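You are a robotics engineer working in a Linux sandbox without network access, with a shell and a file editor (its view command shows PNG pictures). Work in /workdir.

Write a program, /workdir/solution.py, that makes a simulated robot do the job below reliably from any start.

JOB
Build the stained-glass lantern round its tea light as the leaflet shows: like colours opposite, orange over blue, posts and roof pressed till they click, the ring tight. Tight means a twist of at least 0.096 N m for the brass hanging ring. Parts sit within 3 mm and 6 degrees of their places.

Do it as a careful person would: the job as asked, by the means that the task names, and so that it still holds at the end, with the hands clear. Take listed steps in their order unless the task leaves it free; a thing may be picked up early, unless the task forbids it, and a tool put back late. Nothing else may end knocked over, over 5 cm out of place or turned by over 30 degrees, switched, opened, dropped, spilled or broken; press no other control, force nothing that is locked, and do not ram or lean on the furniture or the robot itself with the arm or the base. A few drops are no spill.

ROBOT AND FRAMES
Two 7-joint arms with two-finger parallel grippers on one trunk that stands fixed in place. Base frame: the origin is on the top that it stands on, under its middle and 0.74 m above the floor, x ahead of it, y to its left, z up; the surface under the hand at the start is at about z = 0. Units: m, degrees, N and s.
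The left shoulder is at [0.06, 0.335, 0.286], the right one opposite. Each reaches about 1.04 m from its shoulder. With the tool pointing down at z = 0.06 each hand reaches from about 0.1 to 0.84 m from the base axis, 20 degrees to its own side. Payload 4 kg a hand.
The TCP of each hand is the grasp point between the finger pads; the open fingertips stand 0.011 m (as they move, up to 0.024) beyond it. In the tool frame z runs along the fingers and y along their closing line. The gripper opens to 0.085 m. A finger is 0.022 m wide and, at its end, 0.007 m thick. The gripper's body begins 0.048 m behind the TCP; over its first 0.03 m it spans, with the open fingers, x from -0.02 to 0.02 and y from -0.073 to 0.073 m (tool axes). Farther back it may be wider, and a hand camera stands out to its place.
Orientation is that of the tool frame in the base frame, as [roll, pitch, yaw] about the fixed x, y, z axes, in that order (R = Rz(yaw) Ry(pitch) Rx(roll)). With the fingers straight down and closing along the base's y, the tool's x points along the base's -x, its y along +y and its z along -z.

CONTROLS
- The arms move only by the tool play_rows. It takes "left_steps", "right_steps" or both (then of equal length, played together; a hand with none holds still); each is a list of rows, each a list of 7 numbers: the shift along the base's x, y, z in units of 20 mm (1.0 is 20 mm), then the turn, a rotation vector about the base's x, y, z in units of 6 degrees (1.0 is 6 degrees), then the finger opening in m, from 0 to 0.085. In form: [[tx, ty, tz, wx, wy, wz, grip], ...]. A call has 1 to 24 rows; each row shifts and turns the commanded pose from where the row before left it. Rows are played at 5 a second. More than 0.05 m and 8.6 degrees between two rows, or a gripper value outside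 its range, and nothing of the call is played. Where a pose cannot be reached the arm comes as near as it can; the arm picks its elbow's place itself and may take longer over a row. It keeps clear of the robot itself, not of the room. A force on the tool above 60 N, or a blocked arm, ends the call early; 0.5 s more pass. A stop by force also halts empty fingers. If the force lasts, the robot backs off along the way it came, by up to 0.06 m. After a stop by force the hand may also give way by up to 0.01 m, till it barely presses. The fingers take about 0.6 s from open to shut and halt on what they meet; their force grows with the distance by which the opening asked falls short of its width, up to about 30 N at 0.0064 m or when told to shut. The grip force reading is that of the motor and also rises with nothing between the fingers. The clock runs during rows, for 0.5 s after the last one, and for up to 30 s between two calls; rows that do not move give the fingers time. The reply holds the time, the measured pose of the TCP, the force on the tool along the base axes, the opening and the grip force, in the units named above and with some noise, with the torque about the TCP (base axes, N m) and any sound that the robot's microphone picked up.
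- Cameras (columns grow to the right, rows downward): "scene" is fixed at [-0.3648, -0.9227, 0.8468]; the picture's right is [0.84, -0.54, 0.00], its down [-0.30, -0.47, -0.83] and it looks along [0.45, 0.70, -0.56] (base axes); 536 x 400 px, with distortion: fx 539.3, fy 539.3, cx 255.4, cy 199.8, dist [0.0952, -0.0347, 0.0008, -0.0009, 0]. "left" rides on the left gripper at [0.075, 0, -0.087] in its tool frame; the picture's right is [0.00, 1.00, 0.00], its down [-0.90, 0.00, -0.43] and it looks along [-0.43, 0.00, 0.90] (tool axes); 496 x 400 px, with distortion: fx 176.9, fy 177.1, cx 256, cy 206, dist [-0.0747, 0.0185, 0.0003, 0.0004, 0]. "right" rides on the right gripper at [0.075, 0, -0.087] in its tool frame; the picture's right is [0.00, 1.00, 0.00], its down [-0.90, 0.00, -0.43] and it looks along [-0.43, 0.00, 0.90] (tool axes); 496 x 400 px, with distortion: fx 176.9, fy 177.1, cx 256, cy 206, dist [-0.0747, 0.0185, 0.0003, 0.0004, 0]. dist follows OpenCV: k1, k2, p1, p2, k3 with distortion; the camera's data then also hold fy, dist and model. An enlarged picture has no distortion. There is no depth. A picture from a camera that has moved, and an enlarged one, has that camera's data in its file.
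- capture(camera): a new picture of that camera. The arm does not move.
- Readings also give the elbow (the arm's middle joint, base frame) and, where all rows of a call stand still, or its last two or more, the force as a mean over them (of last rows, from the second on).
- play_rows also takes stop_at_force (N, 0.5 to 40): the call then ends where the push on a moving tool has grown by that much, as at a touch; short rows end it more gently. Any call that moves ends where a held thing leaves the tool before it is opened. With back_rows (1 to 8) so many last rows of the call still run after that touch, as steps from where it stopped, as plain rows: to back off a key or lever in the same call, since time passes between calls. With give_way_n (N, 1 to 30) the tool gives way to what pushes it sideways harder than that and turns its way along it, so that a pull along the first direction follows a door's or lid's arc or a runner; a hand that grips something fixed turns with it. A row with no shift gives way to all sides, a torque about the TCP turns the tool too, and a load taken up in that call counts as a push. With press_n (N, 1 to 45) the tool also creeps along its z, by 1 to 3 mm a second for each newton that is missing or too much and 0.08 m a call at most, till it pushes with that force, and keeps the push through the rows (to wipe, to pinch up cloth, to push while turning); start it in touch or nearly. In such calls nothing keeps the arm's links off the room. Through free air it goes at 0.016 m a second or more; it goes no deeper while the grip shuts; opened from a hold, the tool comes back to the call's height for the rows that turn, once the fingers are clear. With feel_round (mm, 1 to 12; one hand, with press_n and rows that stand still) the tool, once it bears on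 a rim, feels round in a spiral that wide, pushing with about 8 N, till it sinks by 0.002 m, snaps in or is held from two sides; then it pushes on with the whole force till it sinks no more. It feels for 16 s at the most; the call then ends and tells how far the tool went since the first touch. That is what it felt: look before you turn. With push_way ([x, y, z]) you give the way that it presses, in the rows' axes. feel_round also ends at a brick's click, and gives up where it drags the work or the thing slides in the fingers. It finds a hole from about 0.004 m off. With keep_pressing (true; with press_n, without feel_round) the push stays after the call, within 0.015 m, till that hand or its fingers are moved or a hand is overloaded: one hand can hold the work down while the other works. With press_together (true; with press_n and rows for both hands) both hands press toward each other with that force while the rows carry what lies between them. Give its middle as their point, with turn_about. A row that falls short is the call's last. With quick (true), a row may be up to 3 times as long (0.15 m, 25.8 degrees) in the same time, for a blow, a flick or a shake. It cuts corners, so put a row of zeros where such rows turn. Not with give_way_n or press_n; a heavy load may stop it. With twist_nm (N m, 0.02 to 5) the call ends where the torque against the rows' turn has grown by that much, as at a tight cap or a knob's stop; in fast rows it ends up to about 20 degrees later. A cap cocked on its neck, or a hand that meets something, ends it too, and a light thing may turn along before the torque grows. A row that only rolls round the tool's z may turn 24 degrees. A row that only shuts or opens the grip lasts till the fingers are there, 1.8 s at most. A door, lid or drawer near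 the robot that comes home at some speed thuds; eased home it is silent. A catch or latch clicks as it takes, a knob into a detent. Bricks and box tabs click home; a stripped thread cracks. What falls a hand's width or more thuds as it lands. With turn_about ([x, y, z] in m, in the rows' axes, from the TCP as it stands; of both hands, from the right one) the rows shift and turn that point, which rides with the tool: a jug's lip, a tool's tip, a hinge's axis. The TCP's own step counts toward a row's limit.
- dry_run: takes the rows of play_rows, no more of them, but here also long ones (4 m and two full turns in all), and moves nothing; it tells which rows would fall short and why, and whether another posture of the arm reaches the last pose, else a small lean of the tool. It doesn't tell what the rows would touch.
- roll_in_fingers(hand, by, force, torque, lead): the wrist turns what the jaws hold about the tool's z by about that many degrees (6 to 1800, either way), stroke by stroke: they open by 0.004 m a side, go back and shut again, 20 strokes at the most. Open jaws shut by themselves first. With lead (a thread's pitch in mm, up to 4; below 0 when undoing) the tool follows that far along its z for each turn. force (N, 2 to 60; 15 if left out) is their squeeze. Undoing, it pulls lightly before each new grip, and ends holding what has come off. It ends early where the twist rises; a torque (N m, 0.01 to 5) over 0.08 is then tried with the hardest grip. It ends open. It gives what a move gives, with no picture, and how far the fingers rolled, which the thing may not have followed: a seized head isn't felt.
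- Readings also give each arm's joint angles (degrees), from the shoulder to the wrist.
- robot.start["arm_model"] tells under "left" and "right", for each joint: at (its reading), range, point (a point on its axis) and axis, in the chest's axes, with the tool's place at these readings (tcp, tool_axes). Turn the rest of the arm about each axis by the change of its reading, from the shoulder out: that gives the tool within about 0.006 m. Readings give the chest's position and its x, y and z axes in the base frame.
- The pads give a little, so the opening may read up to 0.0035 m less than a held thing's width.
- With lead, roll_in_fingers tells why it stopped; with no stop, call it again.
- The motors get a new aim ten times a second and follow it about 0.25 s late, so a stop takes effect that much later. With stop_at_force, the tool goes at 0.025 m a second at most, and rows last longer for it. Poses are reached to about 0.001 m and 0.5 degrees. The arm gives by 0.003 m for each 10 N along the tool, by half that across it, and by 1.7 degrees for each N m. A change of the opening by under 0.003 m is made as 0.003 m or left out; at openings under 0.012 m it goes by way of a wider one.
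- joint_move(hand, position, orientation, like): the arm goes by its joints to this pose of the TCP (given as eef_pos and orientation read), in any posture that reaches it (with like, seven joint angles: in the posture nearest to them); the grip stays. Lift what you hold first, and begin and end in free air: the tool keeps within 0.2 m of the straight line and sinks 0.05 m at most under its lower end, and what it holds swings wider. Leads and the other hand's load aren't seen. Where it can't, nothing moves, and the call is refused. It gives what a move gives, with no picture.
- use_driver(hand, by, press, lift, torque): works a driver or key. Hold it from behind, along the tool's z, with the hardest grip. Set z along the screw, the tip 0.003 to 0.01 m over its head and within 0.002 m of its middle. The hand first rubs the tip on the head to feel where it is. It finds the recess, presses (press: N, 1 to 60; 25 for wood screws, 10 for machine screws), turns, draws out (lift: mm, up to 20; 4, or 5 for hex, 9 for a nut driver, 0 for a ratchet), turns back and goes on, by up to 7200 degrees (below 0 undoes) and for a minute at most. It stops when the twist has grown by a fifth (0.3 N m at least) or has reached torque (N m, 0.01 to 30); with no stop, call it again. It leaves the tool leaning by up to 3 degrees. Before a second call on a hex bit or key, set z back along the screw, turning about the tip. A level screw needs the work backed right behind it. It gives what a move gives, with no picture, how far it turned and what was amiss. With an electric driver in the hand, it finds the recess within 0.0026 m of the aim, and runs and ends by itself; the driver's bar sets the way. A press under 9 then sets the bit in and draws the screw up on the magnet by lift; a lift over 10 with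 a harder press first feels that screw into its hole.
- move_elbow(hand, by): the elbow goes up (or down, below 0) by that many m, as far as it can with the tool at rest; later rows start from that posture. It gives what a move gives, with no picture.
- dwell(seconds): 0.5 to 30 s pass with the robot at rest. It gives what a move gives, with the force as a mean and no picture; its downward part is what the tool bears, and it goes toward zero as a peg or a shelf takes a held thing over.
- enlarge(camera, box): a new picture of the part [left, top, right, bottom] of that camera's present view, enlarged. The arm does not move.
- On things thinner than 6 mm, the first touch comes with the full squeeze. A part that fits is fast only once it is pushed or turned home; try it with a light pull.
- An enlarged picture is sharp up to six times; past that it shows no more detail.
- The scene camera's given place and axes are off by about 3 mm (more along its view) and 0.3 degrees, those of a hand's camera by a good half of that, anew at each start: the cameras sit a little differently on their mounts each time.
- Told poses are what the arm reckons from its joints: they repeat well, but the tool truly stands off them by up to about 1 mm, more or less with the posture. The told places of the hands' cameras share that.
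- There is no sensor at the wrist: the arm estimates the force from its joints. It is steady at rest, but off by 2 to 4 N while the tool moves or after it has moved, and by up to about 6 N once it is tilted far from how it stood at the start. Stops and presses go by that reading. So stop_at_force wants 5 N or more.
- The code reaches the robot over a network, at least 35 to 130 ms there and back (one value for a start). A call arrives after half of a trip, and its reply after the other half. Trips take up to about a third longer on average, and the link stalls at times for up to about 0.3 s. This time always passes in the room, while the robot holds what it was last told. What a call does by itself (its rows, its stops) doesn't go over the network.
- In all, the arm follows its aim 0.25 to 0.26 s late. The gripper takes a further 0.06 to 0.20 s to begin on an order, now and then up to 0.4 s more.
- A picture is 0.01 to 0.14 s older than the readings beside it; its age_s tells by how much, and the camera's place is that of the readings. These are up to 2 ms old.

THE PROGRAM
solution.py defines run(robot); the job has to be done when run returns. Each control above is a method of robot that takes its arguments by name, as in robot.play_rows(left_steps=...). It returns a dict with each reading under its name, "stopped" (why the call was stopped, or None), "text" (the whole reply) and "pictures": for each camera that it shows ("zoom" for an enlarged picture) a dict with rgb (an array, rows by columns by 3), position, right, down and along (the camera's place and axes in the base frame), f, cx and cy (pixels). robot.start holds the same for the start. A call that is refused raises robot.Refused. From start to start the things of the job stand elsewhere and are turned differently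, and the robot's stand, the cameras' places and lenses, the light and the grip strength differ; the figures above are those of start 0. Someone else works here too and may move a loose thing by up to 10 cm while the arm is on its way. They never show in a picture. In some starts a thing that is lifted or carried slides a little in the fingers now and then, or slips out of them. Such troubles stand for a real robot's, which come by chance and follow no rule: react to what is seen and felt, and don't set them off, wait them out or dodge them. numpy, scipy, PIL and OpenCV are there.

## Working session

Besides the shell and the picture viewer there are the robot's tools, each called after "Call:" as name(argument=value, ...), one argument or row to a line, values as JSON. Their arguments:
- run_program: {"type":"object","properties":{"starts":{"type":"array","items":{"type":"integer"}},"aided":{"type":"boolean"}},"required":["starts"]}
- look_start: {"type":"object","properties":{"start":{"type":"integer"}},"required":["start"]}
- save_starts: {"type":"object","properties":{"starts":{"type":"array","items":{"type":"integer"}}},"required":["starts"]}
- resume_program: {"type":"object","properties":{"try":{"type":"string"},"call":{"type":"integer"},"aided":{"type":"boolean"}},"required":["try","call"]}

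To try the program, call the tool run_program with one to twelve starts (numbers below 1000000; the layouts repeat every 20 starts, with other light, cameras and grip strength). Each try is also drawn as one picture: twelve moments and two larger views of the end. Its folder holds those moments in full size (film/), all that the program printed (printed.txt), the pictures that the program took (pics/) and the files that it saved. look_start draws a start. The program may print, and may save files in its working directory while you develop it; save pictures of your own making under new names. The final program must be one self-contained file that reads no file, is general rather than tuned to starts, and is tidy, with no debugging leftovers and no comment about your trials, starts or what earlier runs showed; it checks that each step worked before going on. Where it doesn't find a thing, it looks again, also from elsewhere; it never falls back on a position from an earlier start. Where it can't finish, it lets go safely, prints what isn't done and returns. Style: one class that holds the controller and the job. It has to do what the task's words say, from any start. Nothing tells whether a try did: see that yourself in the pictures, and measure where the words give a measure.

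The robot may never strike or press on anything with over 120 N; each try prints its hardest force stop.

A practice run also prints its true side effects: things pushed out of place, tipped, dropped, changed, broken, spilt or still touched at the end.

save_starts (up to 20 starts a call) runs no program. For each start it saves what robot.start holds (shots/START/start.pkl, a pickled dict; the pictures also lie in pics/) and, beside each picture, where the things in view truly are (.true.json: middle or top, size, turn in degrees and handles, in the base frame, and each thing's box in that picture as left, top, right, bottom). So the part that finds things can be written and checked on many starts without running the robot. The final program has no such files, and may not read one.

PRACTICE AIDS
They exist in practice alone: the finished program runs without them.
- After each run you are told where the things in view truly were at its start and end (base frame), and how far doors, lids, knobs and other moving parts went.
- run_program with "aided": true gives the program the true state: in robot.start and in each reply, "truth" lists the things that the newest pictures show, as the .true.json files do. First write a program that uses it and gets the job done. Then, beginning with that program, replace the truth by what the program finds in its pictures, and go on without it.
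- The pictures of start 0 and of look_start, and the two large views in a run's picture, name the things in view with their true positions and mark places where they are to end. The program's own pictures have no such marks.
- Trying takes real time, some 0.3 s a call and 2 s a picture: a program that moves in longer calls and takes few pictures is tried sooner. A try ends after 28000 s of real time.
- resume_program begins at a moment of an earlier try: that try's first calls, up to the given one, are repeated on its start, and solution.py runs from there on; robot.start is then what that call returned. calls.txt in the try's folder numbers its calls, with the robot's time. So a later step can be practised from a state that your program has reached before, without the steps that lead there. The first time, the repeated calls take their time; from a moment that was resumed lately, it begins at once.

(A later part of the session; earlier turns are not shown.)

View /tmp/a.png

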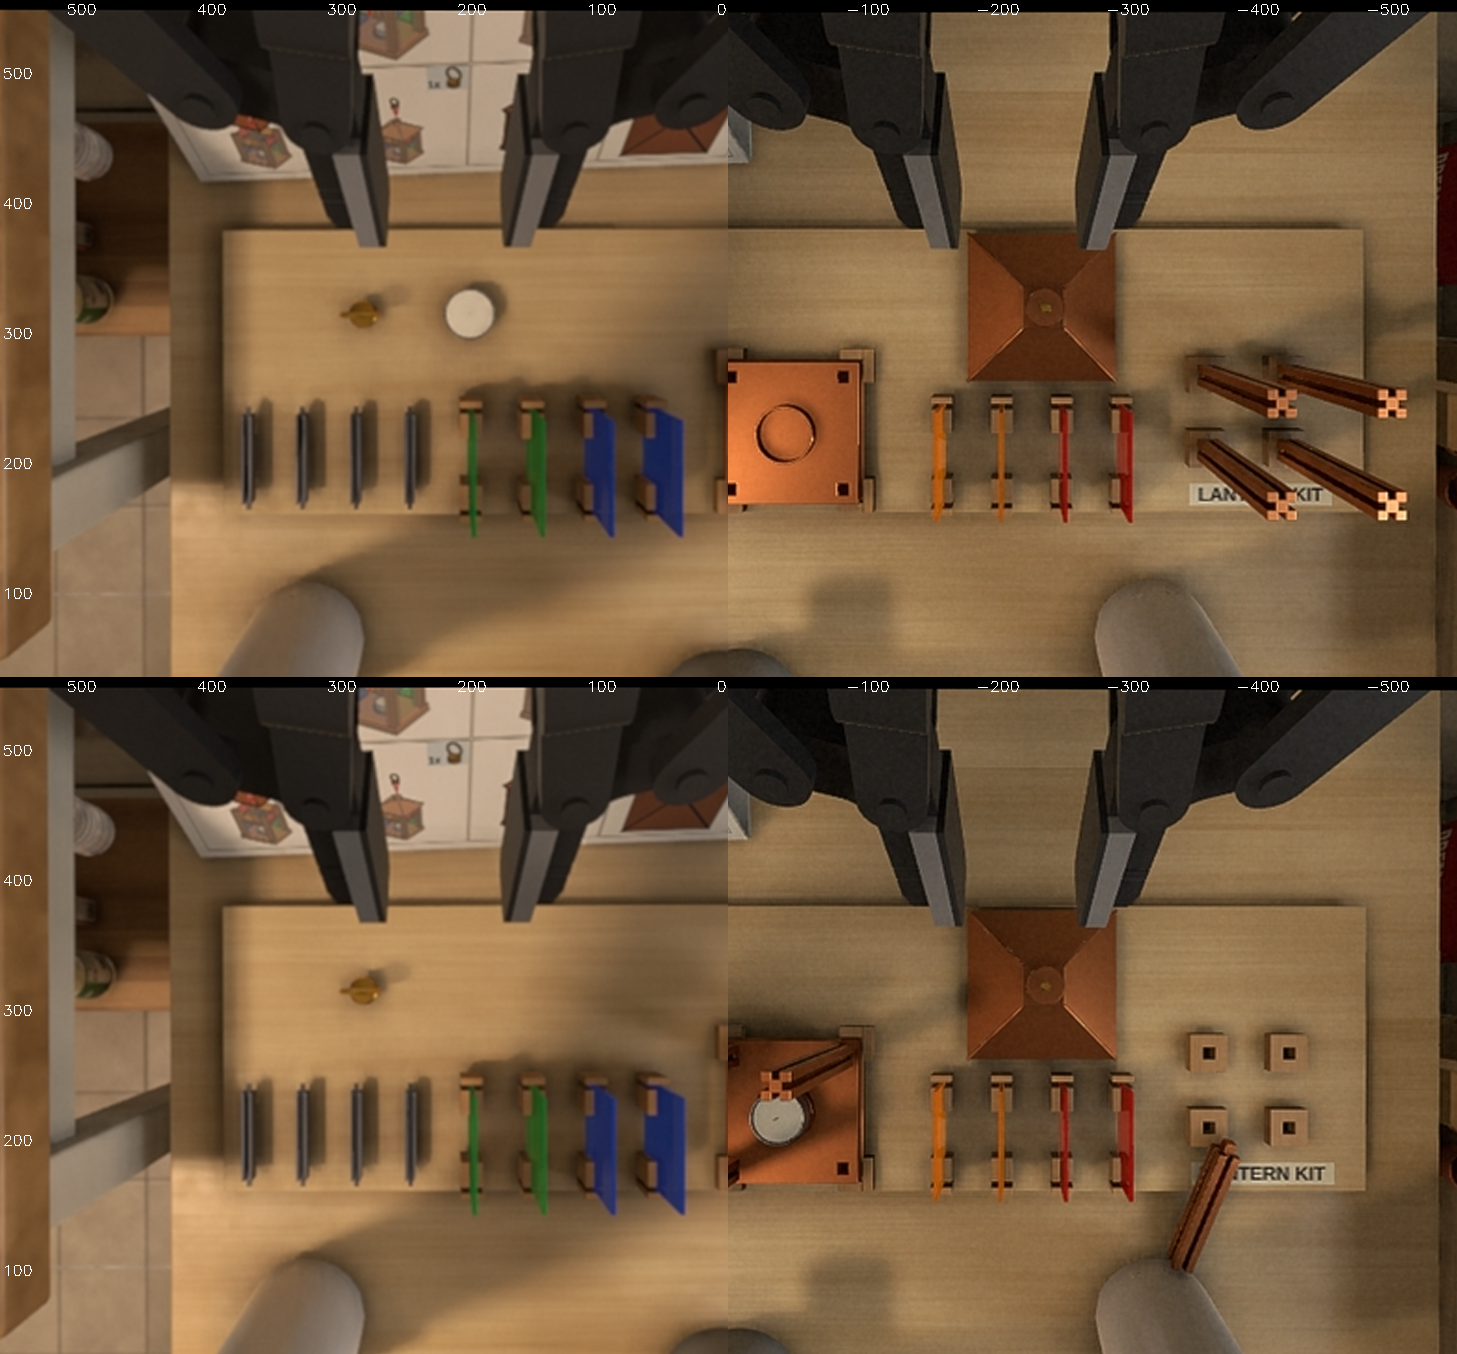

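```bash
cd /workdir; wc -l src/main.py; sed -n 1,420p src/main.py
```

```text
823 src/main.py
"""Builds the stained-glass lantern round its tea light.

Lengths are in mm and angles in degrees. A pose is (origin, axes). A part's origin is the middle
of its foot, with x along the part and away from the hand's camera; the lantern's origin is the
middle of its base's top.
"""
from collections import namedtuple

import cv2
import numpy as np
from scipy.spatial.transform import Rotation

UP = np.array([0.0, 0.0, 1.0])
ALONG, ACROSS, HEIGHT, ROLL, TILT, YAW = range(6)


# ---------------------------------------------------------------- geometry

def spin(axis, degrees):
    return Rotation.from_euler(axis, degrees, degrees=True).as_matrix()


def upright(x, y, z, yaw=0.0):
    return np.array([x, y, z], float), spin('z', yaw)


def pointing_down(yaw, pitch):
    return spin('z', yaw) @ np.diag([-1.0, 1.0, -1.0]) @ spin('y', pitch)


def compose(outer, inner):
    return outer[0] + outer[1] @ inner[0], outer[1] @ inner[1]


def inverse(pose):
    return -pose[0] @ pose[1], pose[1].T


def moved(pose, change):
    """The pose shifted and turned in its own frame."""
    return compose(pose, (change[:3], Rotation.from_rotvec(np.radians(change[3:])).as_matrix()))


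def difference(start, end):
    """The shift and the rotation vector that lead from one pose to the other."""
    return end[0] - start[0], np.degrees(Rotation.from_matrix(end[1] @ start[1].T).as_rotvec())


def raised(pose, by):
    return pose[0] + by * UP, pose[1]


def turned(pose, degrees):
    return pose[0], spin('z', degrees) @ pose[1]


def at_height(pose, z):
    return raised(pose, z - pose[0][2])


def distance(a, b):
    return np.linalg.norm(a[0][:2] - b[0][:2])


def heading(pose):
    return np.degrees(np.arctan2(pose[1][1, 0], pose[1][0, 0]))


def wrap(degrees, period):
    return (degrees + period / 2) % period - period / 2


# ---------------------------------------------------------------- outlines: arrays of short straight pieces

def lines(*ends):
    pieces = []
    for a, b in np.array(ends, float):
        count = int(np.clip(np.linalg.norm(b - a) / 2, 3, 10))
        stops = a + np.linspace(0.12, 0.88, count + 1)[:, None] * (b - a)
        pieces += zip(stops[:-1], stops[1:])
    return np.array(pieces)


def oblong(length, width, z):
    corners = [(i * length / 2, j * width / 2, z) for i, j in ((1, 1), (-1, 1), (-1, -1), (1, -1))]
    return lines(*zip(corners, corners[1:] + corners[:1]))


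def arc(radius, z, start=0, end=360, count=36):
    angles = np.radians(np.linspace(start, end, count + 1))
    stops = np.stack([radius * np.cos(angles), radius * np.sin(angles), np.full_like(angles, z)], 1)
    return np.stack([stops[:-1], stops[1:]], 1)


def joined(*outlines):
    return np.concatenate(outlines)


def mirrored(edges):
    return joined(edges, edges * [1, -1, 1])


def repeated(edges, times):
    return joined(*(edges @ spin('z', 360 * i / times).T for i in range(times)))


def pane_edges(height):
    return joined(oblong(76, 3.1, height), lines(((-38, -1.55, 0), (-38, 1.55, 0))),
                  mirrored(lines(((-38, 1.55, 0), (-38, 1.55, height)))))


# ---------------------------------------------------------------- pictures

def develop(picture, camera):
    """A picture with its camera and the maps that the searches work on."""
    rgb = picture['rgb'].astype(np.float32)
    log = np.log(cv2.GaussianBlur(rgb, (0, 0), 0.8) + 8)
    grey = rgb.mean(2)
    planes = np.dstack([grey, rgb[..., 0] - rgb[..., 1], rgb[..., 2] - rgb[..., 1]])
    planes = cv2.GaussianBlur(planes, (0, 0), 0.8)
    level = cv2.GaussianBlur(grey, (0, 0), 5) + 15
    gu, gv = (cv2.Sobel(planes, cv2.CV_32F, *way) / (8 * level[..., None]) for way in ((1, 0), (0, 1)))
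    return {'camera': camera, 'f': picture['f'], 'centre': np.array([picture['cx'], picture['cy']]),
            'tint': np.dstack([log[..., 0] - log[..., 1], log[..., 2] - log[..., 1], log.mean(2)]),
            'planes': planes, 'slopes': np.dstack([(gu * gu).sum(2), (gu * gv).sum(2), (gv * gv).sum(2)])}


def project(view, points):
    local = (points - view['camera'][0]) @ view['camera'][1]
    return view['centre'] + view['f'] * local[..., :2] / local[..., 2:]


def on_level(view, pixels, z):
    eye, axes = view['camera']
    rays = (pixels - view['centre']) / view['f'] @ axes.T[:2] + axes.T[2]
    return eye + rays * (z - eye[2]) / rays[..., 2:]


def sample(image, pixels):
    """The image at the nearest pixels; zero outside it."""
    u, v = np.rint(pixels[..., 0]).astype(int), np.rint(pixels[..., 1]).astype(int)
    inside = (u >= 0) & (u < image.shape[1]) & (v >= 0) & (v < image.shape[0])
    return image[v * inside, u * inside] * inside[..., None]


def support(view, pixels, normals):
    """From -1 to 1: how clearly the picture has an edge at these pixels that faces these ways."""
    s = sample(view['slopes'], pixels)
    nu, nv = normals[..., 0], normals[..., 1]
    across = np.maximum(s[..., 0] * nu * nu + 2 * s[..., 1] * nu * nv + s[..., 2] * nv * nv, 0)
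    a, b = np.sqrt(across), np.sqrt(np.maximum(s[..., 0] + s[..., 2] - across, 0))
    return (a - b) / (a + b + 0.03)


def drawn(view, edges, pose):
    """Middles, normals and halves of an outline's pieces in the picture."""
    ends = project(view, pose[0] + edges @ pose[1].T)
    halves = (ends[:, 1] - ends[:, 0]) / 2
    normals = halves[:, ::-1] * [1, -1] / (np.linalg.norm(halves, axis=1, keepdims=True) + 1e-9)
    return ends.mean(1), normals, halves


def rates(view, edges, pose, ways):
    """How the pieces move in the picture with each way in which the pose may change."""
    here = drawn(view, edges, pose)[0]
    return np.stack([(drawn(view, edges, moved(pose, np.eye(6)[w] * 1e-3))[0] - here) / 1e-3 for w in ways], -1)


def search(view, edges, pose, spans):
    """The pose within the spans at which the picture best supports the outline."""
    speed = dict(zip(spans, np.linalg.norm(rates(view, edges, pose, spans), axis=1).max(0)))
    grids = {w: np.linspace(-span, span, 2 * int(np.ceil(span * speed[w] / 1.6)) + 1) for w, span in spans.items()}
    slides = [w for w in spans if w < ROLL]
    shifts = np.stack(np.meshgrid(*(grids[w] for w in slides)), -1).reshape(-1, len(slides))
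    remoteness = ((shifts / [spans[w] for w in slides]) ** 2).sum(1)
    turning = max(ROLL, *spans)
    best = (-np.inf, pose)
    for angle in grids.get(turning, [0.0]):
        trial = moved(pose, np.eye(6)[turning] * angle)
        middles, normals, _ = drawn(view, edges, trial)
        pixels = middles + np.einsum('nkw,gw->gnk', rates(view, edges, trial, slides), shifts)
        score = support(view, pixels, normals).mean(1) - 0.02 * (remoteness + (angle / spans.get(turning, 1)) ** 2)
        if score.max() > best[0]:
            best = (score.max(), moved(trial, shifts[score.argmax()] @ np.eye(6)[slides]))
    return best[1]


def settle(view, edges, pose, spans):
    """Draws the outline onto the picture's edges to a fraction of a pixel; gives the pose and its support."""
    steps = np.arange(-3.5, 3.6, 0.5)
    done = np.zeros(len(spans))
    stiffness = np.diag([(0.5 / span) ** 2 for span in spans.values()])
    for width in (2.0, 1.5, 1.2, 1.2):
        middles, normals, halves = drawn(view, edges, pose)
        grid = middles[:, None] + steps[:, None] * normals[:, None]
        profile = sum(cv2.remap(view['planes'], (grid + t * halves[:, None]).astype(np.float32), None,
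                                cv2.INTER_LINEAR, borderMode=cv2.BORDER_REPLICATE) for t in (-0.7, 0, 0.7))
        slope = np.linalg.norm(profile[:, 2:] - profile[:, :-2], axis=2)
        peak = np.clip((slope * np.exp(-(steps[1:-1] / width) ** 2 / 4)).argmax(1), 1, slope.shape[1] - 2)
        a, b, c = (slope[np.arange(len(peak)), peak + i] for i in (-1, 0, 1))
        miss = steps[1:-1][peak] + 0.5 * np.clip((c - a) / np.maximum(2 * (2 * b - a - c), 1e-6), -2, 2)
        trust = np.maximum(support(view, middles + miss[:, None] * normals, normals), 0) ** 2
        gain = np.einsum('nkw,nk->nw', rates(view, edges, pose, spans), normals)
        step = np.zeros(len(spans))
        for _ in range(4):
            weight = trust / (1 + ((miss - gain @ step) / (0.5 * width)) ** 2)
            step = np.linalg.solve(gain.T @ (gain * weight[:, None]) + stiffness,
                                   gain.T @ (weight * miss) - stiffness @ done)
        done += step
        pose = moved(pose, step @ np.eye(6)[list(spans)])
    return pose, support(view, *drawn(view, edges, pose)[:2]).mean()


def fit(view, edges, pose, spans):
    return settle(view, edges, search(view, edges, pose, spans), spans)


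def coloured(view, colour):
    """Where the picture has this colour. Tints count from the picture's middling one, the wood's."""
    tint = view['tint'] - np.median(view['tint'][:len(view['tint']) * 2 // 3], (0, 1))
    red, blue, light = np.moveaxis(tint, 2, 0)
    return {'wood': (abs(red - 0.04) < 0.14) & (abs(blue) < 0.13),
            'copper': (red > 0.17) & (blue < -0.03) & (blue > -1.3 * red),
            'yellow': (blue < -0.25) & (blue < -1.2 * red) & (red > -0.05),
            'red': (red > 0.45) & (blue > -0.3 * red),
            'green': (red < -0.35) & (blue < 0.1),
            'blue': (blue > 0.45) & (blue - red > 0.8),
            'white': (light > 0.15) & (blue - red > 0.15),
            'grey': (light < -0.35) & (blue > 0.05) & (0.15 < blue - red) & (blue - red < 0.8)}[colour]


def patches(view, colour, hidden):
    """The rims of the patches of this colour that lie on wood and outside the hidden polygon."""
    mask = coloured(view, colour).astype(np.uint8)
    if hidden is not None:
        cv2.fillConvexPoly(mask, cv2.convexHull(project(view, hidden).astype(np.int32)), 0)
    mask = cv2.morphologyEx(mask, cv2.MORPH_CLOSE, np.ones((3, 3)))
    wood = coloured(view, 'wood')
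    for rim in cv2.findContours(mask, cv2.RETR_EXTERNAL, cv2.CHAIN_APPROX_NONE)[0]:
        if len(rim) > 25:
            around = cv2.drawContours(np.zeros_like(mask), [rim], 0, 1, 16) > mask
            if wood[around].mean() > 0.3:
                yield rim[:, 0]


# ---------------------------------------------------------------- the kit

PITCH = 42
BASE_HEIGHT = 14
POST_TOP = 104
ROOF_SEAT = 98.4
CORNERS = [(PITCH, PITCH), (PITCH, -PITCH), (-PITCH, PITCH), (-PITCH, -PITCH)]

SOCKET = oblong(8.9, 8.9, 0)
CROSS = repeated(mirrored(lines(((7.9, 2.17, 0), (7.9, 7.9, 0)), ((7.9, 2.17, 0), (3.3, 2.17, 0)),
                                ((3.3, 0, 0), (3.3, 2.17, 0)))), 4)
BASE_EDGES = joined(oblong(106, 106, 0), *(SOCKET + (x, y, 0) for x, y in CORNERS))
POST_TOPS = joined(*(CROSS + (x, y, POST_TOP) for x, y in CORNERS))
NEAR_POST_TOPS = POST_TOPS[POST_TOPS[:, 0, 0] < 0]
POST_EDGES = joined(CROSS + (0, 0, 112), mirrored(lines(
    ((-7.9, 7.9, 8), (-7.9, 7.9, 112)), ((-7.9, 2.17, 8), (-7.9, 2.17, 112)), ((-7.9, 2.17, 8), (-7.9, 7.9, 8)))))
BAR_EDGES = repeated(mirrored(lines(((0, 3.64, 10), (32, 3.64, 10)), ((38, 0, 6), (38, 1.47, 6)),
                                    ((32.7, 1.47, 6), (38, 1.47, 6)), ((32.7, 2.1, 10), (32.7, 3.5, 10)))), 2)
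ROOF_EDGES = joined(oblong(112, 112, 7.7), arc(12.9, 53.7, count=30), arc(3.2, 62, count=12))
LOOP_EDGES = mirrored(arc(12.5, 2.05, 10, 190, 14) @ spin('x', 90).T + (0, 0, 26.5))
RING_EDGES = joined(LOOP_EDGES, mirrored(joined(arc(10.4, 12, 25, 160, 10), arc(10.4, 0, 115, 160, 4))))
PAD_OPENING = 30
PAD_EDGES = mirrored(lines(((-6, 14.9, 23.6), (7, 14.9, 23.6)), ((11, 21.6, 21), (11, 21.6, -11)),
                           ((10.2, 15.4, 22.1), (10.2, 21.3, 22.1)), ((11, 16.6, 19), (11, 16.6, -12)),
                           ((11, 16.4, -13.15), (11, 21.4, -13.15))))

# colour, length, width, level: its patch seen from above, and how high over its foot that lies;
# period: the turn after which it looks the same; rest: its foot above the board; top: its height;
# tips: where the fingertips take it (along, up); pitch: the hand's lean; opening, held: the gap before and on it;
# entry, seat: its foot above the base as it enters its place and as it comes to rest there.
Part = namedtuple('Part', 'name colour length width level period rest top edges tips pitch opening held entry seat')
BASE = Part('base', 'copper', (95, 130), (95, 125), 0, 90, BASE_HEIGHT, 0, BASE_EDGES, (45, 0), 18, 30, 0, 0, 0)
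TEA_LIGHT = Part('tea light', 'white', (28, 44), (28, 44), 15, 0, 0, 16, arc(17.35, 15), (0, 7), 0, 55, 38, 5, 0)
POST = Part('post', 'copper', (12, 170), (12, 50), 112, 90, 2, 112, POST_EDGES, (-5, 83), 18, 32, 16, 0, -7)
BLUE = Part('blue pane', 'blue', (65, 100), (2, 42), 38, 180, 0, 60, pane_edges(60), (-12, 45), 18, 16, 3, 104, 0)
GREEN = BLUE._replace(name='green pane', colour='green')
BAR = Part('glazing bar', 'grey', (55, 88), (3, 18), 6, 180, 8, 10, BAR_EDGES, (-12, 0), 22, 18, 7.3, 100, 56)
RED = Part('red pane', 'red', (62, 100), (2, 30), 26, 180, 0, 40, pane_edges(40), (-12, 25), 20, 16, 3, 104, 62)
ORANGE = RED._replace(name='orange pane', colour='yellow')
ROOF = Part('roof', 'copper', (100, 140), (95, 130), 8, 90, 0, 62, ROOF_EDGES, (0, 38), 0, 45, 26, 104, 99.5)
RING = Part('ring', 'yellow', (20, 45), (16, 32), 14, 180, 0, 41, RING_EDGES, (0, 5), 0, 45, 21, 160.3, 158.7)

# The leaflet's steps: each part with its place on the base and whether it lies across the base's x.
FAR_AND_NEAR = [(PITCH, 0, True), (-PITCH, 0, True)]
LEFT_AND_RIGHT = [(0, -PITCH, False), (0, PITCH, False)]
STEPS = [(part, *place) for part, places in (
    (TEA_LIGHT, [(0, 0, False)]), (POST, [(x, y, False) for x, y in CORNERS]),
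    (BLUE, FAR_AND_NEAR), (GREEN, LEFT_AND_RIGHT), (BAR, FAR_AND_NEAR + LEFT_AND_RIGHT),
    (ORANGE, FAR_AND_NEAR), (RED, LEFT_AND_RIGHT), (ROOF, [(0, 0, False)]), (RING, [(0, 0, True)])) for place in places]

SIDES = {'left': 1, 'right': -1}
FINGERTIPS = 24
VIEWPOINTS = [(330, 220, 400), (270, 150, 420), (300, 330, 420), (350, 110, 440)]
NUDGES = [(0, 0), (0.7, 0), (-0.7, 0), (0, 0.7), (0, -0.7)]
HOVER = 22
CLEAR = 0.3
THREAD_PITCH = 1.0
RING_STEP = 45
RING_LEAD = 25


def within_reach(pose):
    return 130 < pose[0][0] < 450 and abs(pose[0][1]) < 530


def screwed(pose, degrees):
    """The pose turned clockwise and lowered as the ring's thread would lower it."""
    return raised(turned(pose, -degrees), -THREAD_PITCH * degrees / 360)


def grip_on(part):
    """The tool's pose in the frame of a part that it holds as planned."""
    axes = pointing_down(0, part.pitch)
    return np.array([part.tips[0], 0, part.tips[1]]) - FINGERTIPS * axes[:, 2], axes


class LanternBuilder:
    def __init__(self, robot):
        self.robot = robot
        self.reading = robot.start
        self.aim = {hand: self.tool(hand) for hand in SIDES}
        self.grip = {hand: PAD_OPENING for hand in SIDES}
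        self.lens = {hand: robot.start['pictures'][hand] for hand in SIDES}
        self.mount = {}
        for hand, lens in self.lens.items():
            camera = 1000 * np.array(lens['position']), np.array([lens[k] for k in ('right', 'down', 'along')]).T
            self.mount[hand] = compose(inverse(self.tool(hand)), camera)
        self.hand = None
        self.part = self.hold = self.source = None
        self.lantern = None
        self.board = 15.0
        self.ceiling = POST_TOP + 55.0
        self.surveys, self.spots = [], {}
        self.clicks = self.catches = 0
        self.done = 0

    # ------------------------------------------------------------ readings and moves

    def call(self, control, **arguments):
        """Calls a control, keeps its readings and counts the catches that snap in or pop out."""
        reply = getattr(self.robot, control)(**arguments)
        heard = str(reply.get('heard'))
        self.clicks += heard.count('snap') - heard.count('pop')
        self.reading = {**self.reading, **reply}
        return reply

    def tool(self, hand=None):
        hand = hand or self.hand
        return 1000 * np.array(self.reading[hand + '_eef_pos']), spin('xyz', self.reading[hand + '_orientation'])

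    def load(self):
        """Where the held part is."""
        return compose(self.tool(), inverse(self.hold))

    def lost(self):
        """Whether the part that should be in the hand is not."""
        return bool(self.part) and abs(1000 * self.reading[self.hand + '_opening'] - self.part.held) > 2.0

    def rows_to(self, goal, step, turn):
        shift, twist = difference(self.aim[self.hand], goal)
        count = int(max(1, np.ceil(np.linalg.norm(shift) / step), np.ceil(np.linalg.norm(twist) / turn)))
        self.aim[self.hand] = goal
        return [[*map(float, shift / count / 20), *map(float, twist / count / 6), self.grip[self.hand] / 1000]] * count

    def move(self, *goals, step=40.0, turn=8.0, trim=0.6, **options):
        """Takes the tool through the poses; False if it was stopped. It stays put once it has lost its part.

        The share `trim` of what it then misses is made up in the next move: for free air only."""
        if self.lost():
            return False
        rows = [row for goal in goals for row in self.rows_to(goal, step, turn)]
        for first in range(0, len(rows), 24):
            if self.call('play_rows', **{self.hand + '_steps': rows[first:first + 24]}, **options)['stopped']:
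                touched = 'stop_at_force' in options
                self.aim[self.hand] = at_height(goals[-1], self.tool()[0][2]) if touched else self.tool()
                return False
        shift, twist = difference(goals[-1], self.tool())
        if trim and np.linalg.norm(shift) > 3:
            trim = 1.0
        self.aim[self.hand] = (goals[-1][0] + trim * shift,
                               Rotation.from_rotvec(np.radians(trim * twist)).as_matrix() @ goals[-1][1])
        return True

    def set_grip(self, opening):
        self.grip[self.hand] = opening
        self.move(self.aim[self.hand], trim=0)

    def fly(self, goal):
        """Goes up, across above the kit and down again; False if it didn't get there."""
        start = self.aim[self.hand]
        level = max(goal[0][2], self.ceiling + (self.hold[0][2] if self.part else FINGERTIPS))
        way = [at_height(start, level)] * 2 * int(start[0][2] < level - 10) + [at_height(goal, level)] * 2
        way = way * int(distance(start, goal) > 15) + [goal] * 2
        return self.move(*way) and np.linalg.norm(self.tool()[0] - goal[0]) < 10

    def wound_up(self):
        """Whether the upper arm has tipped over backwards, a posture that soon runs into the joints' ends."""
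        return self.reading[self.hand + '_joint angles'][1] < 0

    def park(self):
        """Takes the hand aside, and there brings a wound-up arm back to its first posture."""
        hand = self.hand
        aside = np.array([360.0, 320 * SIDES[hand], 310]), pointing_down(0, 0)
        if (not self.fly(aside) or self.wound_up()) and not self.lost():
            self.call('joint_move', hand=hand, position=(aside[0] / 1000).tolist(),
                      orientation=Rotation.from_matrix(aside[1]).as_euler('xyz', degrees=True).tolist(),
                      like=self.robot.start[hand + '_joint angles'])
            self.aim[hand] = self.tool()

    def travel(self, goal):
        """Flies to the goal, by way of the parking place if the arm's posture is a poor one."""
        if self.fly(goal) and (self.part or not self.wound_up()):
            return
        self.park()
        if not self.fly(goal) and not self.lost():
```

```bash
cd /workdir; sed -n 420,900p src/main.py
```

```text
        if not self.fly(goal) and not self.lost():
            raise RuntimeError(f'the {self.hand} hand was held up on its way')

    def use(self, hand):
        """Makes this the working hand, with the other one out of its way."""
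        if self.hand not in (hand, None):
            self.park()
        self.hand = hand

    def press(self, limit):
        """Pushes straight down, harder and harder, till it clicks or the limit is reached, and eases off."""
        clicks = self.clicks
        for _ in range(14):
            self.move(raised(self.aim[self.hand], -1.3), trim=0)
            if self.clicks > clicks or self.reading[self.hand + '_wrist_force'][2] > limit:
                break
        self.ease_off()

    def ease_off(self):
        self.move(at_height(self.aim[self.hand], self.tool()[0][2]), trim=0)

    def prod(self, spot, limit):
        """Presses on a spot with the shut fingertips; gives the height at which they came to rest."""
        self.grip[self.hand] = 0
        touch = spot[0] + FINGERTIPS * UP, pointing_down(heading(spot), 0)
        self.travel(raised(touch, 8))
        self.move(raised(touch, -3), step=2, trim=0, stop_at_force=8)
        self.press(limit)
        height = self.aim[self.hand][0][2] - FINGERTIPS
        self.move(raised(touch, 10), trim=0)
        return height

    # ------------------------------------------------------------ seeing

    def picture(self, box):
        picture = self.call('enlarge', camera=self.hand, box=[int(edge) for edge in box])['pictures']['zoom']
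        return develop(picture, compose(self.tool(), self.mount[self.hand]))

    def close_up(self, edges, pose, slack):
        """A picture of where an outline should be, with some room round it."""
        lens = self.lens[self.hand]
        size = np.array(lens['rgb'].shape[1::-1])
        whole = {'camera': compose(self.tool(), self.mount[self.hand]), 'f': lens['f'],
                 'centre': np.array([lens['cx'], lens['cy']])}
        pixels = joined(*(drawn(whole, edges + (i * slack, i * slack, 0), pose)[0] for i in (-1, 1)))
        low, high = np.clip([pixels.min(0), pixels.max(0)], 0, size)
        half = (size - 1) / 2 * np.clip(((high - low) / size).max(), 1 / 6, 1)
        middle = np.clip((low + high) / 2, half, size - 1 - half)
        return self.picture([*(middle - half), *(middle + half)])

    def measure(self, edges, pose, spans):
        """Takes a close picture of where an outline should be and fits it; None if it isn't there."""
        found, clarity = fit(self.close_up(edges, pose, spans[ALONG] + 5), edges, pose, spans)
        return found if clarity > CLEAR else None

    def camera_at(self, place, axes):
        return place - axes @ self.mount[self.hand][0], axes

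    def shift_camera(self, by):
        self.mount[self.hand] = self.mount[self.hand][0] + by, self.mount[self.hand][1]

    def calibrate(self):
        """Corrects the camera's place on its mount by where it sees the finger pads."""
        for _ in range(3):
            seen = self.measure(PAD_EDGES, self.tool(), {ALONG: 4, ACROSS: 4, HEIGHT: 6})
            if seen:
                self.shift_camera(-compose(inverse(self.tool()), seen)[0])
                return
            self.travel(raised(self.aim[self.hand], 30))
        raise RuntimeError(f'the {self.hand} camera does not show the fingers')

    def feel_base(self, guess):
        """Measures the base and touches it; the height felt settles how far the camera is from the pads."""
        base = self.inspect(BASE, guess)
        if not base:
            raise RuntimeError(f'the {self.hand} camera does not show the base')
        to_pads = PAD_EDGES.mean((0, 1)) - self.mount[self.hand][0]
        way = self.tool()[1] @ to_pads
        share = (self.prod(compose(base, upright(38, 0, 0)), 8) - base[0][2]) / way[2]
        self.shift_camera(share * to_pads)
        return base[0] + share * way, base[1]

    def both_hands(self):
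        """Makes each hand the working one in turn."""
        for hand in sorted(SIDES, key=lambda name: name != self.hand):
            self.use(hand)
            yield hand

    def survey(self, x, y, z):
        """Each hand takes a picture of its half of the bench."""
        first = not self.surveys
        self.surveys, self.spots = [], {}
        for hand in self.both_hands():
            self.grip[hand] = PAD_OPENING
            self.travel(self.camera_at(np.array([x, y * SIDES[hand], z], float), pointing_down(0, 25)))
            if first:
                self.calibrate()
            lens = self.lens[hand]
            self.surveys.append(self.picture(np.tile([lens['cx'], lens['cy']], 2)
                                             + lens['f'] * np.array([-0.85, -0.82, 0.85, 0.54])))

    def likely_spots(self, part):
        """Rough poses of what looks like this part in the survey, the least slanted sights first."""
        hidden = None
        if self.lantern:
            top = self.ceiling - self.lantern[0][2] - 20 if self.catches else 0
            box = [(1.4 * x, 1.4 * y, z) for x, y in CORNERS for z in (-BASE_HEIGHT, top)]
            hidden = self.lantern[0] + box @ self.lantern[1].T
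        foot = self.board + part.rest
        spots = []
        for view in self.surveys:
            for rim in patches(view, part.colour, hidden):
                points = on_level(view, rim, foot + part.level)[:, :2]
                middle, sides, angle = cv2.minAreaRect(points.astype(np.float32))
                if not (part.length[0] < max(sides) < part.length[1] and part.width[0] < min(sides) < part.width[1]):
                    continue
                poses = [upright(*middle, foot, angle + 90 * (sides[1] > sides[0]))]
                if part is POST:
                    poses = [upright(*point, foot, heading(self.lantern)) for point in points[::12]]
                if part.colour == 'copper':
                    fits = [fit(view, part.edges, pose, {ALONG: 9, ACROSS: 9}) for pose in poses]
                    poses = [pose for pose, clarity in fits if clarity > CLEAR]
                spots += [(distance(pose, view['camera']), pose) for pose in poses if within_reach(pose)]
        spots = [pose for _, pose in sorted(spots, key=lambda spot: spot[0])]
        return [pose for i, pose in enumerate(spots) if all(distance(pose, other) > 25 for other in spots[:i])]

    def inspect(self, part, pose):
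        """Brings the hand down over a part in two stages and measures it at each; None if it isn't there."""
        self.grip[self.hand] = part.opening
        easy = 20 * SIDES[self.hand]
        slim = np.abs(part.edges[..., :2]).max() < 15
        for slack, turn, tips in ((12, part.period / 2 if slim else 6, self.ceiling),
                                  (4, 8 if slim else 2, pose[0][2] + max(part.top + 15, 70 * (part is BASE)))):
            pose = upright(*pose[0], easy + wrap(heading(pose) - easy, part.period) if part.period else 0)
            self.travel(at_height(compose(pose, grip_on(part)), tips + FINGERTIPS))
            spans = {ALONG: slack, ACROSS: slack, HEIGHT: slack / 2 * (part is BASE), YAW: turn * bool(part.period)}
            pose = self.measure(part.edges, pose, {way: span for way, span in spans.items() if span})
            if not pose:
                return None
        return pose

    def find(self, part):
        """Leaves a hand just over such a part and gives its pose; looks again from elsewhere if need be."""
        for viewpoint in [None] + VIEWPOINTS:
            if viewpoint:
                self.survey(*viewpoint)
            if part.name not in self.spots:
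                self.spots[part.name] = self.likely_spots(part)
            while self.spots[part.name]:
                spot = self.spots[part.name].pop(0)
                self.use('left' if spot[0][1] > (self.lantern[0][1] if self.lantern else 0) else 'right')
                pose = self.inspect(part, spot)
                if pose:
                    return pose
        raise RuntimeError(f'no {part.name} was to be seen')

    def check_hold(self):
        """Measures where the part sits between the fingers, at the height that it is thought to have."""
        seen = self.measure(self.part.edges, self.load(), {ALONG: 4, ACROSS: 1.5})
        if seen:
            self.hold = compose(inverse(seen), self.tool())

    def check_slide(self):
        """Looks whether the part has slid down in the fingers, and allows for it."""
        edges, load = self.part.edges, self.load()
        view = self.close_up(edges, load, 12)
        seen, clarity = fit(view, edges, load, {ACROSS: 1.5})
        lower, lower_clarity = fit(view, edges, raised(load, -5), {ACROSS: 1.5, HEIGHT: 7})
        if 1.2 < load[0][2] - lower[0][2] < 14 and lower_clarity > clarity + 0.04:
            seen, clarity = lower, lower_clarity
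        if clarity > CLEAR:
            self.hold = compose(inverse(seen), self.tool())

    def sight(self, x, y, yaw, rise):
        """With the camera straight over the part's place, measures the lantern there; False if it isn't seen."""
        part = self.part
        mark, spans = POST_TOPS, {ALONG: 4, ACROSS: 4, YAW: 1.5}
        if part is TEA_LIGHT:
            mark = BASE_EDGES
        elif part is POST:
            mark, spans = SOCKET + (x, y, 0), {ALONG: 4, ACROSS: 4}
        elif part is ROOF:
            mark = NEAR_POST_TOPS
        elif part is RING:
            mark, spans = ROOF_EDGES + (0, 0, ROOF_SEAT), {ALONG: 4, ACROSS: 4}
        middle = compose(self.lantern, upright(x, y, 0))[0] if part is POST else self.lantern[0]
        hover = compose(compose(self.lantern, upright(x, y, part.entry + HOVER + rise, yaw)), self.hold)
        self.travel(at_height(self.camera_at(middle, hover[1]), hover[0][2]))
        seen = not self.lost() and self.measure(mark, self.lantern, spans)
        self.lantern = seen or self.lantern
        return bool(seen)

    def in_place(self, part, goal):
        """Whether a picture shows the part at its goal; looks again from higher up if not."""
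        for rise in (0, 30, 60):
            if rise:
                self.move(raised(self.aim[self.hand], 30))
            seen = self.measure(part.edges, goal, {ALONG: 5, ACROSS: 5})
            if seen and distance(seen, goal) < 3:
                return True
        return False

    # ------------------------------------------------------------ handling

    def pick(self, part, pose):
        """Grips the part under the hand and draws it out of its rack; False if it didn't come along."""
        grasp = compose(pose, grip_on(part))
        self.move(at_height(grasp, self.aim[self.hand][0][2]))
        if self.move(raised(grasp, 3), step=5, stop_at_force=10):
            self.move(grasp)
            self.set_grip(0)
            offset, axes = compose(inverse(pose), self.tool())
            self.part, self.source = part, pose
            self.hold = offset * [1, 0, 1], pointing_down(0, np.degrees(np.arcsin(-axes[0, 2])))
            if not self.lost():
                self.check_hold()
            if self.move(raised(self.aim[self.hand], 25), step=5) and not self.lost():
                return True
        self.let_go(part)
        return False

    def let_go(self, part):
        self.part = None
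        self.set_grip(part.opening)
        self.move(raised(self.aim[self.hand], part.top - part.tips[1] + 12), step=8)

    def put_back(self):
        """Sets the held part down where it came from."""
        self.travel(compose(raised(self.source, 30), self.hold))
        self.line_up(raised(self.source, 12))
        self.sink(self.source[0][2] - 1, step=2, stop_at_force=8)
        self.ease_off()
        self.let_go(self.part)

    def carry(self, *poses, **options):
        """Takes the held part through the poses."""
        return self.move(*(compose(pose, self.hold) for pose in poses), **options)

    def line_up(self, entry):
        """Comes down to just over the entry in small steps, making up what the foot misses sideways."""
        self.carry(raised(entry, 7), step=10)
        bias = np.zeros(3)
        for count, rise in enumerate((4.5, 2.8, 1.5, 2.5, 1.5, 2.5, 1.5)):
            miss = (self.load()[0] - entry[0]) * [1, 1, 0]
            if count in (3, 5) and np.linalg.norm(miss) < 0.3:
                break
            bias -= 0.6 * miss * (count > 0)
            self.carry(raised((entry[0] + bias, entry[1]), rise), trim=0)

    def sink(self, z, **options):
        """Lowers the held part's foot straight down towards this height; gives how far it stays above it."""
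        foot = compose(self.aim[self.hand], inverse(self.hold))[0][2]
        self.move(raised(self.aim[self.hand], z - foot), trim=0, **options)
        return self.load()[0][2] - z

    def insert(self, goal):
        """Feeds the held part into its place and down to its seat; False if it won't go."""
        part = self.part
        depth = part.entry - part.seat
        entry = raised(goal, depth)
        self.carry(raised(entry, HOVER))
        self.check_slide()
        for nudge in NUDGES:
            self.line_up(compose(entry, upright(*nudge, 0)))
            if self.sink(entry[0][2] - 3, step=1) < 1.5 or part is RING:
                break
        else:
            return False
        start = self.aim[self.hand]
        for nudge in NUDGES:
            if any(nudge):
                self.move(at_height((start[0] + goal[1] @ (*nudge, 0), start[1]), self.tool()[0][2] + 2), trim=0)
            if self.sink(goal[0][2] - 2, step=4, stop_at_force=8) < np.clip(depth / 3, 3.5, 10) or part is RING:
                return True
        return False

    def secure(self, goal):
        """Makes the seated part fast in the way that it takes; False if it didn't catch."""
        if self.part is RING:
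            return self.start_thread(goal)
        if self.part not in (POST, ROOF):
            self.ease_off()
            return True
        clicks = self.clicks
        self.press(32 if self.part is POST else 40)
        self.catches += self.clicks > clicks
        return self.clicks > clicks

    def reseat_posts(self, near):
        """Presses posts that have popped out of their catches home again."""
        tops = [compose(self.lantern, upright(x, y, POST_TOP)) for x, y in CORNERS[:self.catches]]
        for top in sorted(tops, key=lambda top: distance(top, near)):
            if self.clicks < self.catches:
                self.prod(top, 26)

    def start_thread(self, goal):
        """Gives the ring half a turn under a light push; True if a light pull then finds it fast."""
        foot = at_height(goal, self.load()[0][2] - 1.2)
        self.carry(foot, screwed(foot, 90), screwed(foot, 180), trim=0)
        height = self.tool()[0][2]
        self.move(at_height(self.aim[self.hand], height + 2.5), trim=0)
        fast = self.tool()[0][2] - height < 1.0
        self.ease_off()
        return fast

    def loop_lead(self, guess, span):
        """By how much the ring's loop is turned anticlockwise from the hand."""
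        load = self.load()
        seen = self.measure(LOOP_EDGES, turned(load, guess), {ALONG: 3, ACROSS: 2.5, YAW: span})
        return wrap(heading(seen) - heading(load), 180) if seen else None

    def tighten(self, goal):
        """Screws the ring down till the pads, at their hardest grip, slip round on its nut.

        That takes over twice the twist asked for. The loop must not be jammed against the pads,
        so they grip some way back, and a picture after each step shows whether it has followed."""
        foot = screwed(goal, 180)
        self.part, self.hold = None, grip_on(RING)
        yaw, lead, stalls = -180, 0, 0
        for _ in range(70):
            if lead is None or lead > 12 - RING_LEAD or yaw - RING_STEP < -200:
                self.set_grip(RING.opening)
                lead = self.loop_lead(0, 60) if lead is None else lead
                if lead is None:
                    raise RuntimeError('the ring was not to be seen on its stud')
                back = wrap(yaw + lead + RING_LEAD + 65, 180) - 65 - yaw
                self.carry(foot, turned(foot, back / 2), turned(foot, back), turn=22)
                self.set_grip(0)
                foot, yaw, lead = turned(foot, back), yaw + back, -RING_LEAD
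            self.carry(foot, screwed(foot, RING_STEP), turn=16, trim=0)
            foot, yaw = screwed(foot, RING_STEP), yaw - RING_STEP
            before, lead = lead, self.loop_lead(lead + RING_STEP / 2, 35)
            stalls = stalls + 1 if lead is not None and lead - before > RING_STEP * 2 / 3 else 0
            if stalls == 2:
                return
        raise RuntimeError('the ring did not get tight')

    def place(self, x, y, across):
        """Takes the held part to its place and makes it fast there; gives that place, or None if it was lost."""
        part = self.part
        yaw = 90 * SIDES[self.hand] * across + 90 * (part is RING)
        for rise in (0, 15, 30, 8):
            if self.sight(x, y, yaw, rise):
                goal = compose(self.lantern, upright(x, y, part.seat, yaw))
                if self.insert(goal) and self.secure(goal) and not self.lost():
                    return goal
                self.sink(goal[0][2] + part.entry - part.seat + HOVER, step=5)
            if self.lost():
                return None
            self.check_slide()
            self.check_hold()
        raise RuntimeError(f'the {part.name} would not go into its place')

    def mount_part(self, part, x, y, across):
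        for _ in range(4):
            goal = self.pick(part, self.find(part)) and self.place(x, y, across)
            if goal:
                break
            if self.part:
                self.let_go(part)
            self.spots[part.name] = []
        else:
            raise RuntimeError(f'the {part.name} could not be kept in the fingers')
        if part is RING:
            self.tighten(goal)
        self.let_go(part)
        self.ceiling = max(self.ceiling, goal[0][2] + part.top + 25)
        if part is not RING and not self.in_place(part, goal):
            raise RuntimeError(f'the {part.name} is not to be seen in its place')
        if part not in (ROOF, RING):
            self.reseat_posts(goal)
        if self.clicks < self.catches:
            raise RuntimeError('a catch has come open')

    def build(self):
        base = self.find(BASE)
        for _ in self.both_hands():
            base = self.feel_base(base)
        self.lantern = upright(*base[0], wrap(heading(base), 90))
        self.board = base[0][2] - BASE_HEIGHT
        self.ceiling = base[0][2] + POST_TOP + 25
        for step in STEPS:
            self.mount_part(*step)
            self.done += 1

    def withdraw(self):
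        if self.part:
            self.put_back()
        elif self.grip.get(self.hand) == 0:
            self.let_go(RING)
        self.use(None)

    def run(self):
        for stage in (self.build, self.withdraw):
            try:
                stage()
            except (RuntimeError, self.robot.Refused) as trouble:
                print(f'Stopped: {trouble}.')
        missing = ', '.join(step[0].name for step in STEPS[self.done:])
        print(f'Not done: {missing}.' if missing else 'The lantern is built.')


def run(robot):
    LanternBuilder(robot).run()
```

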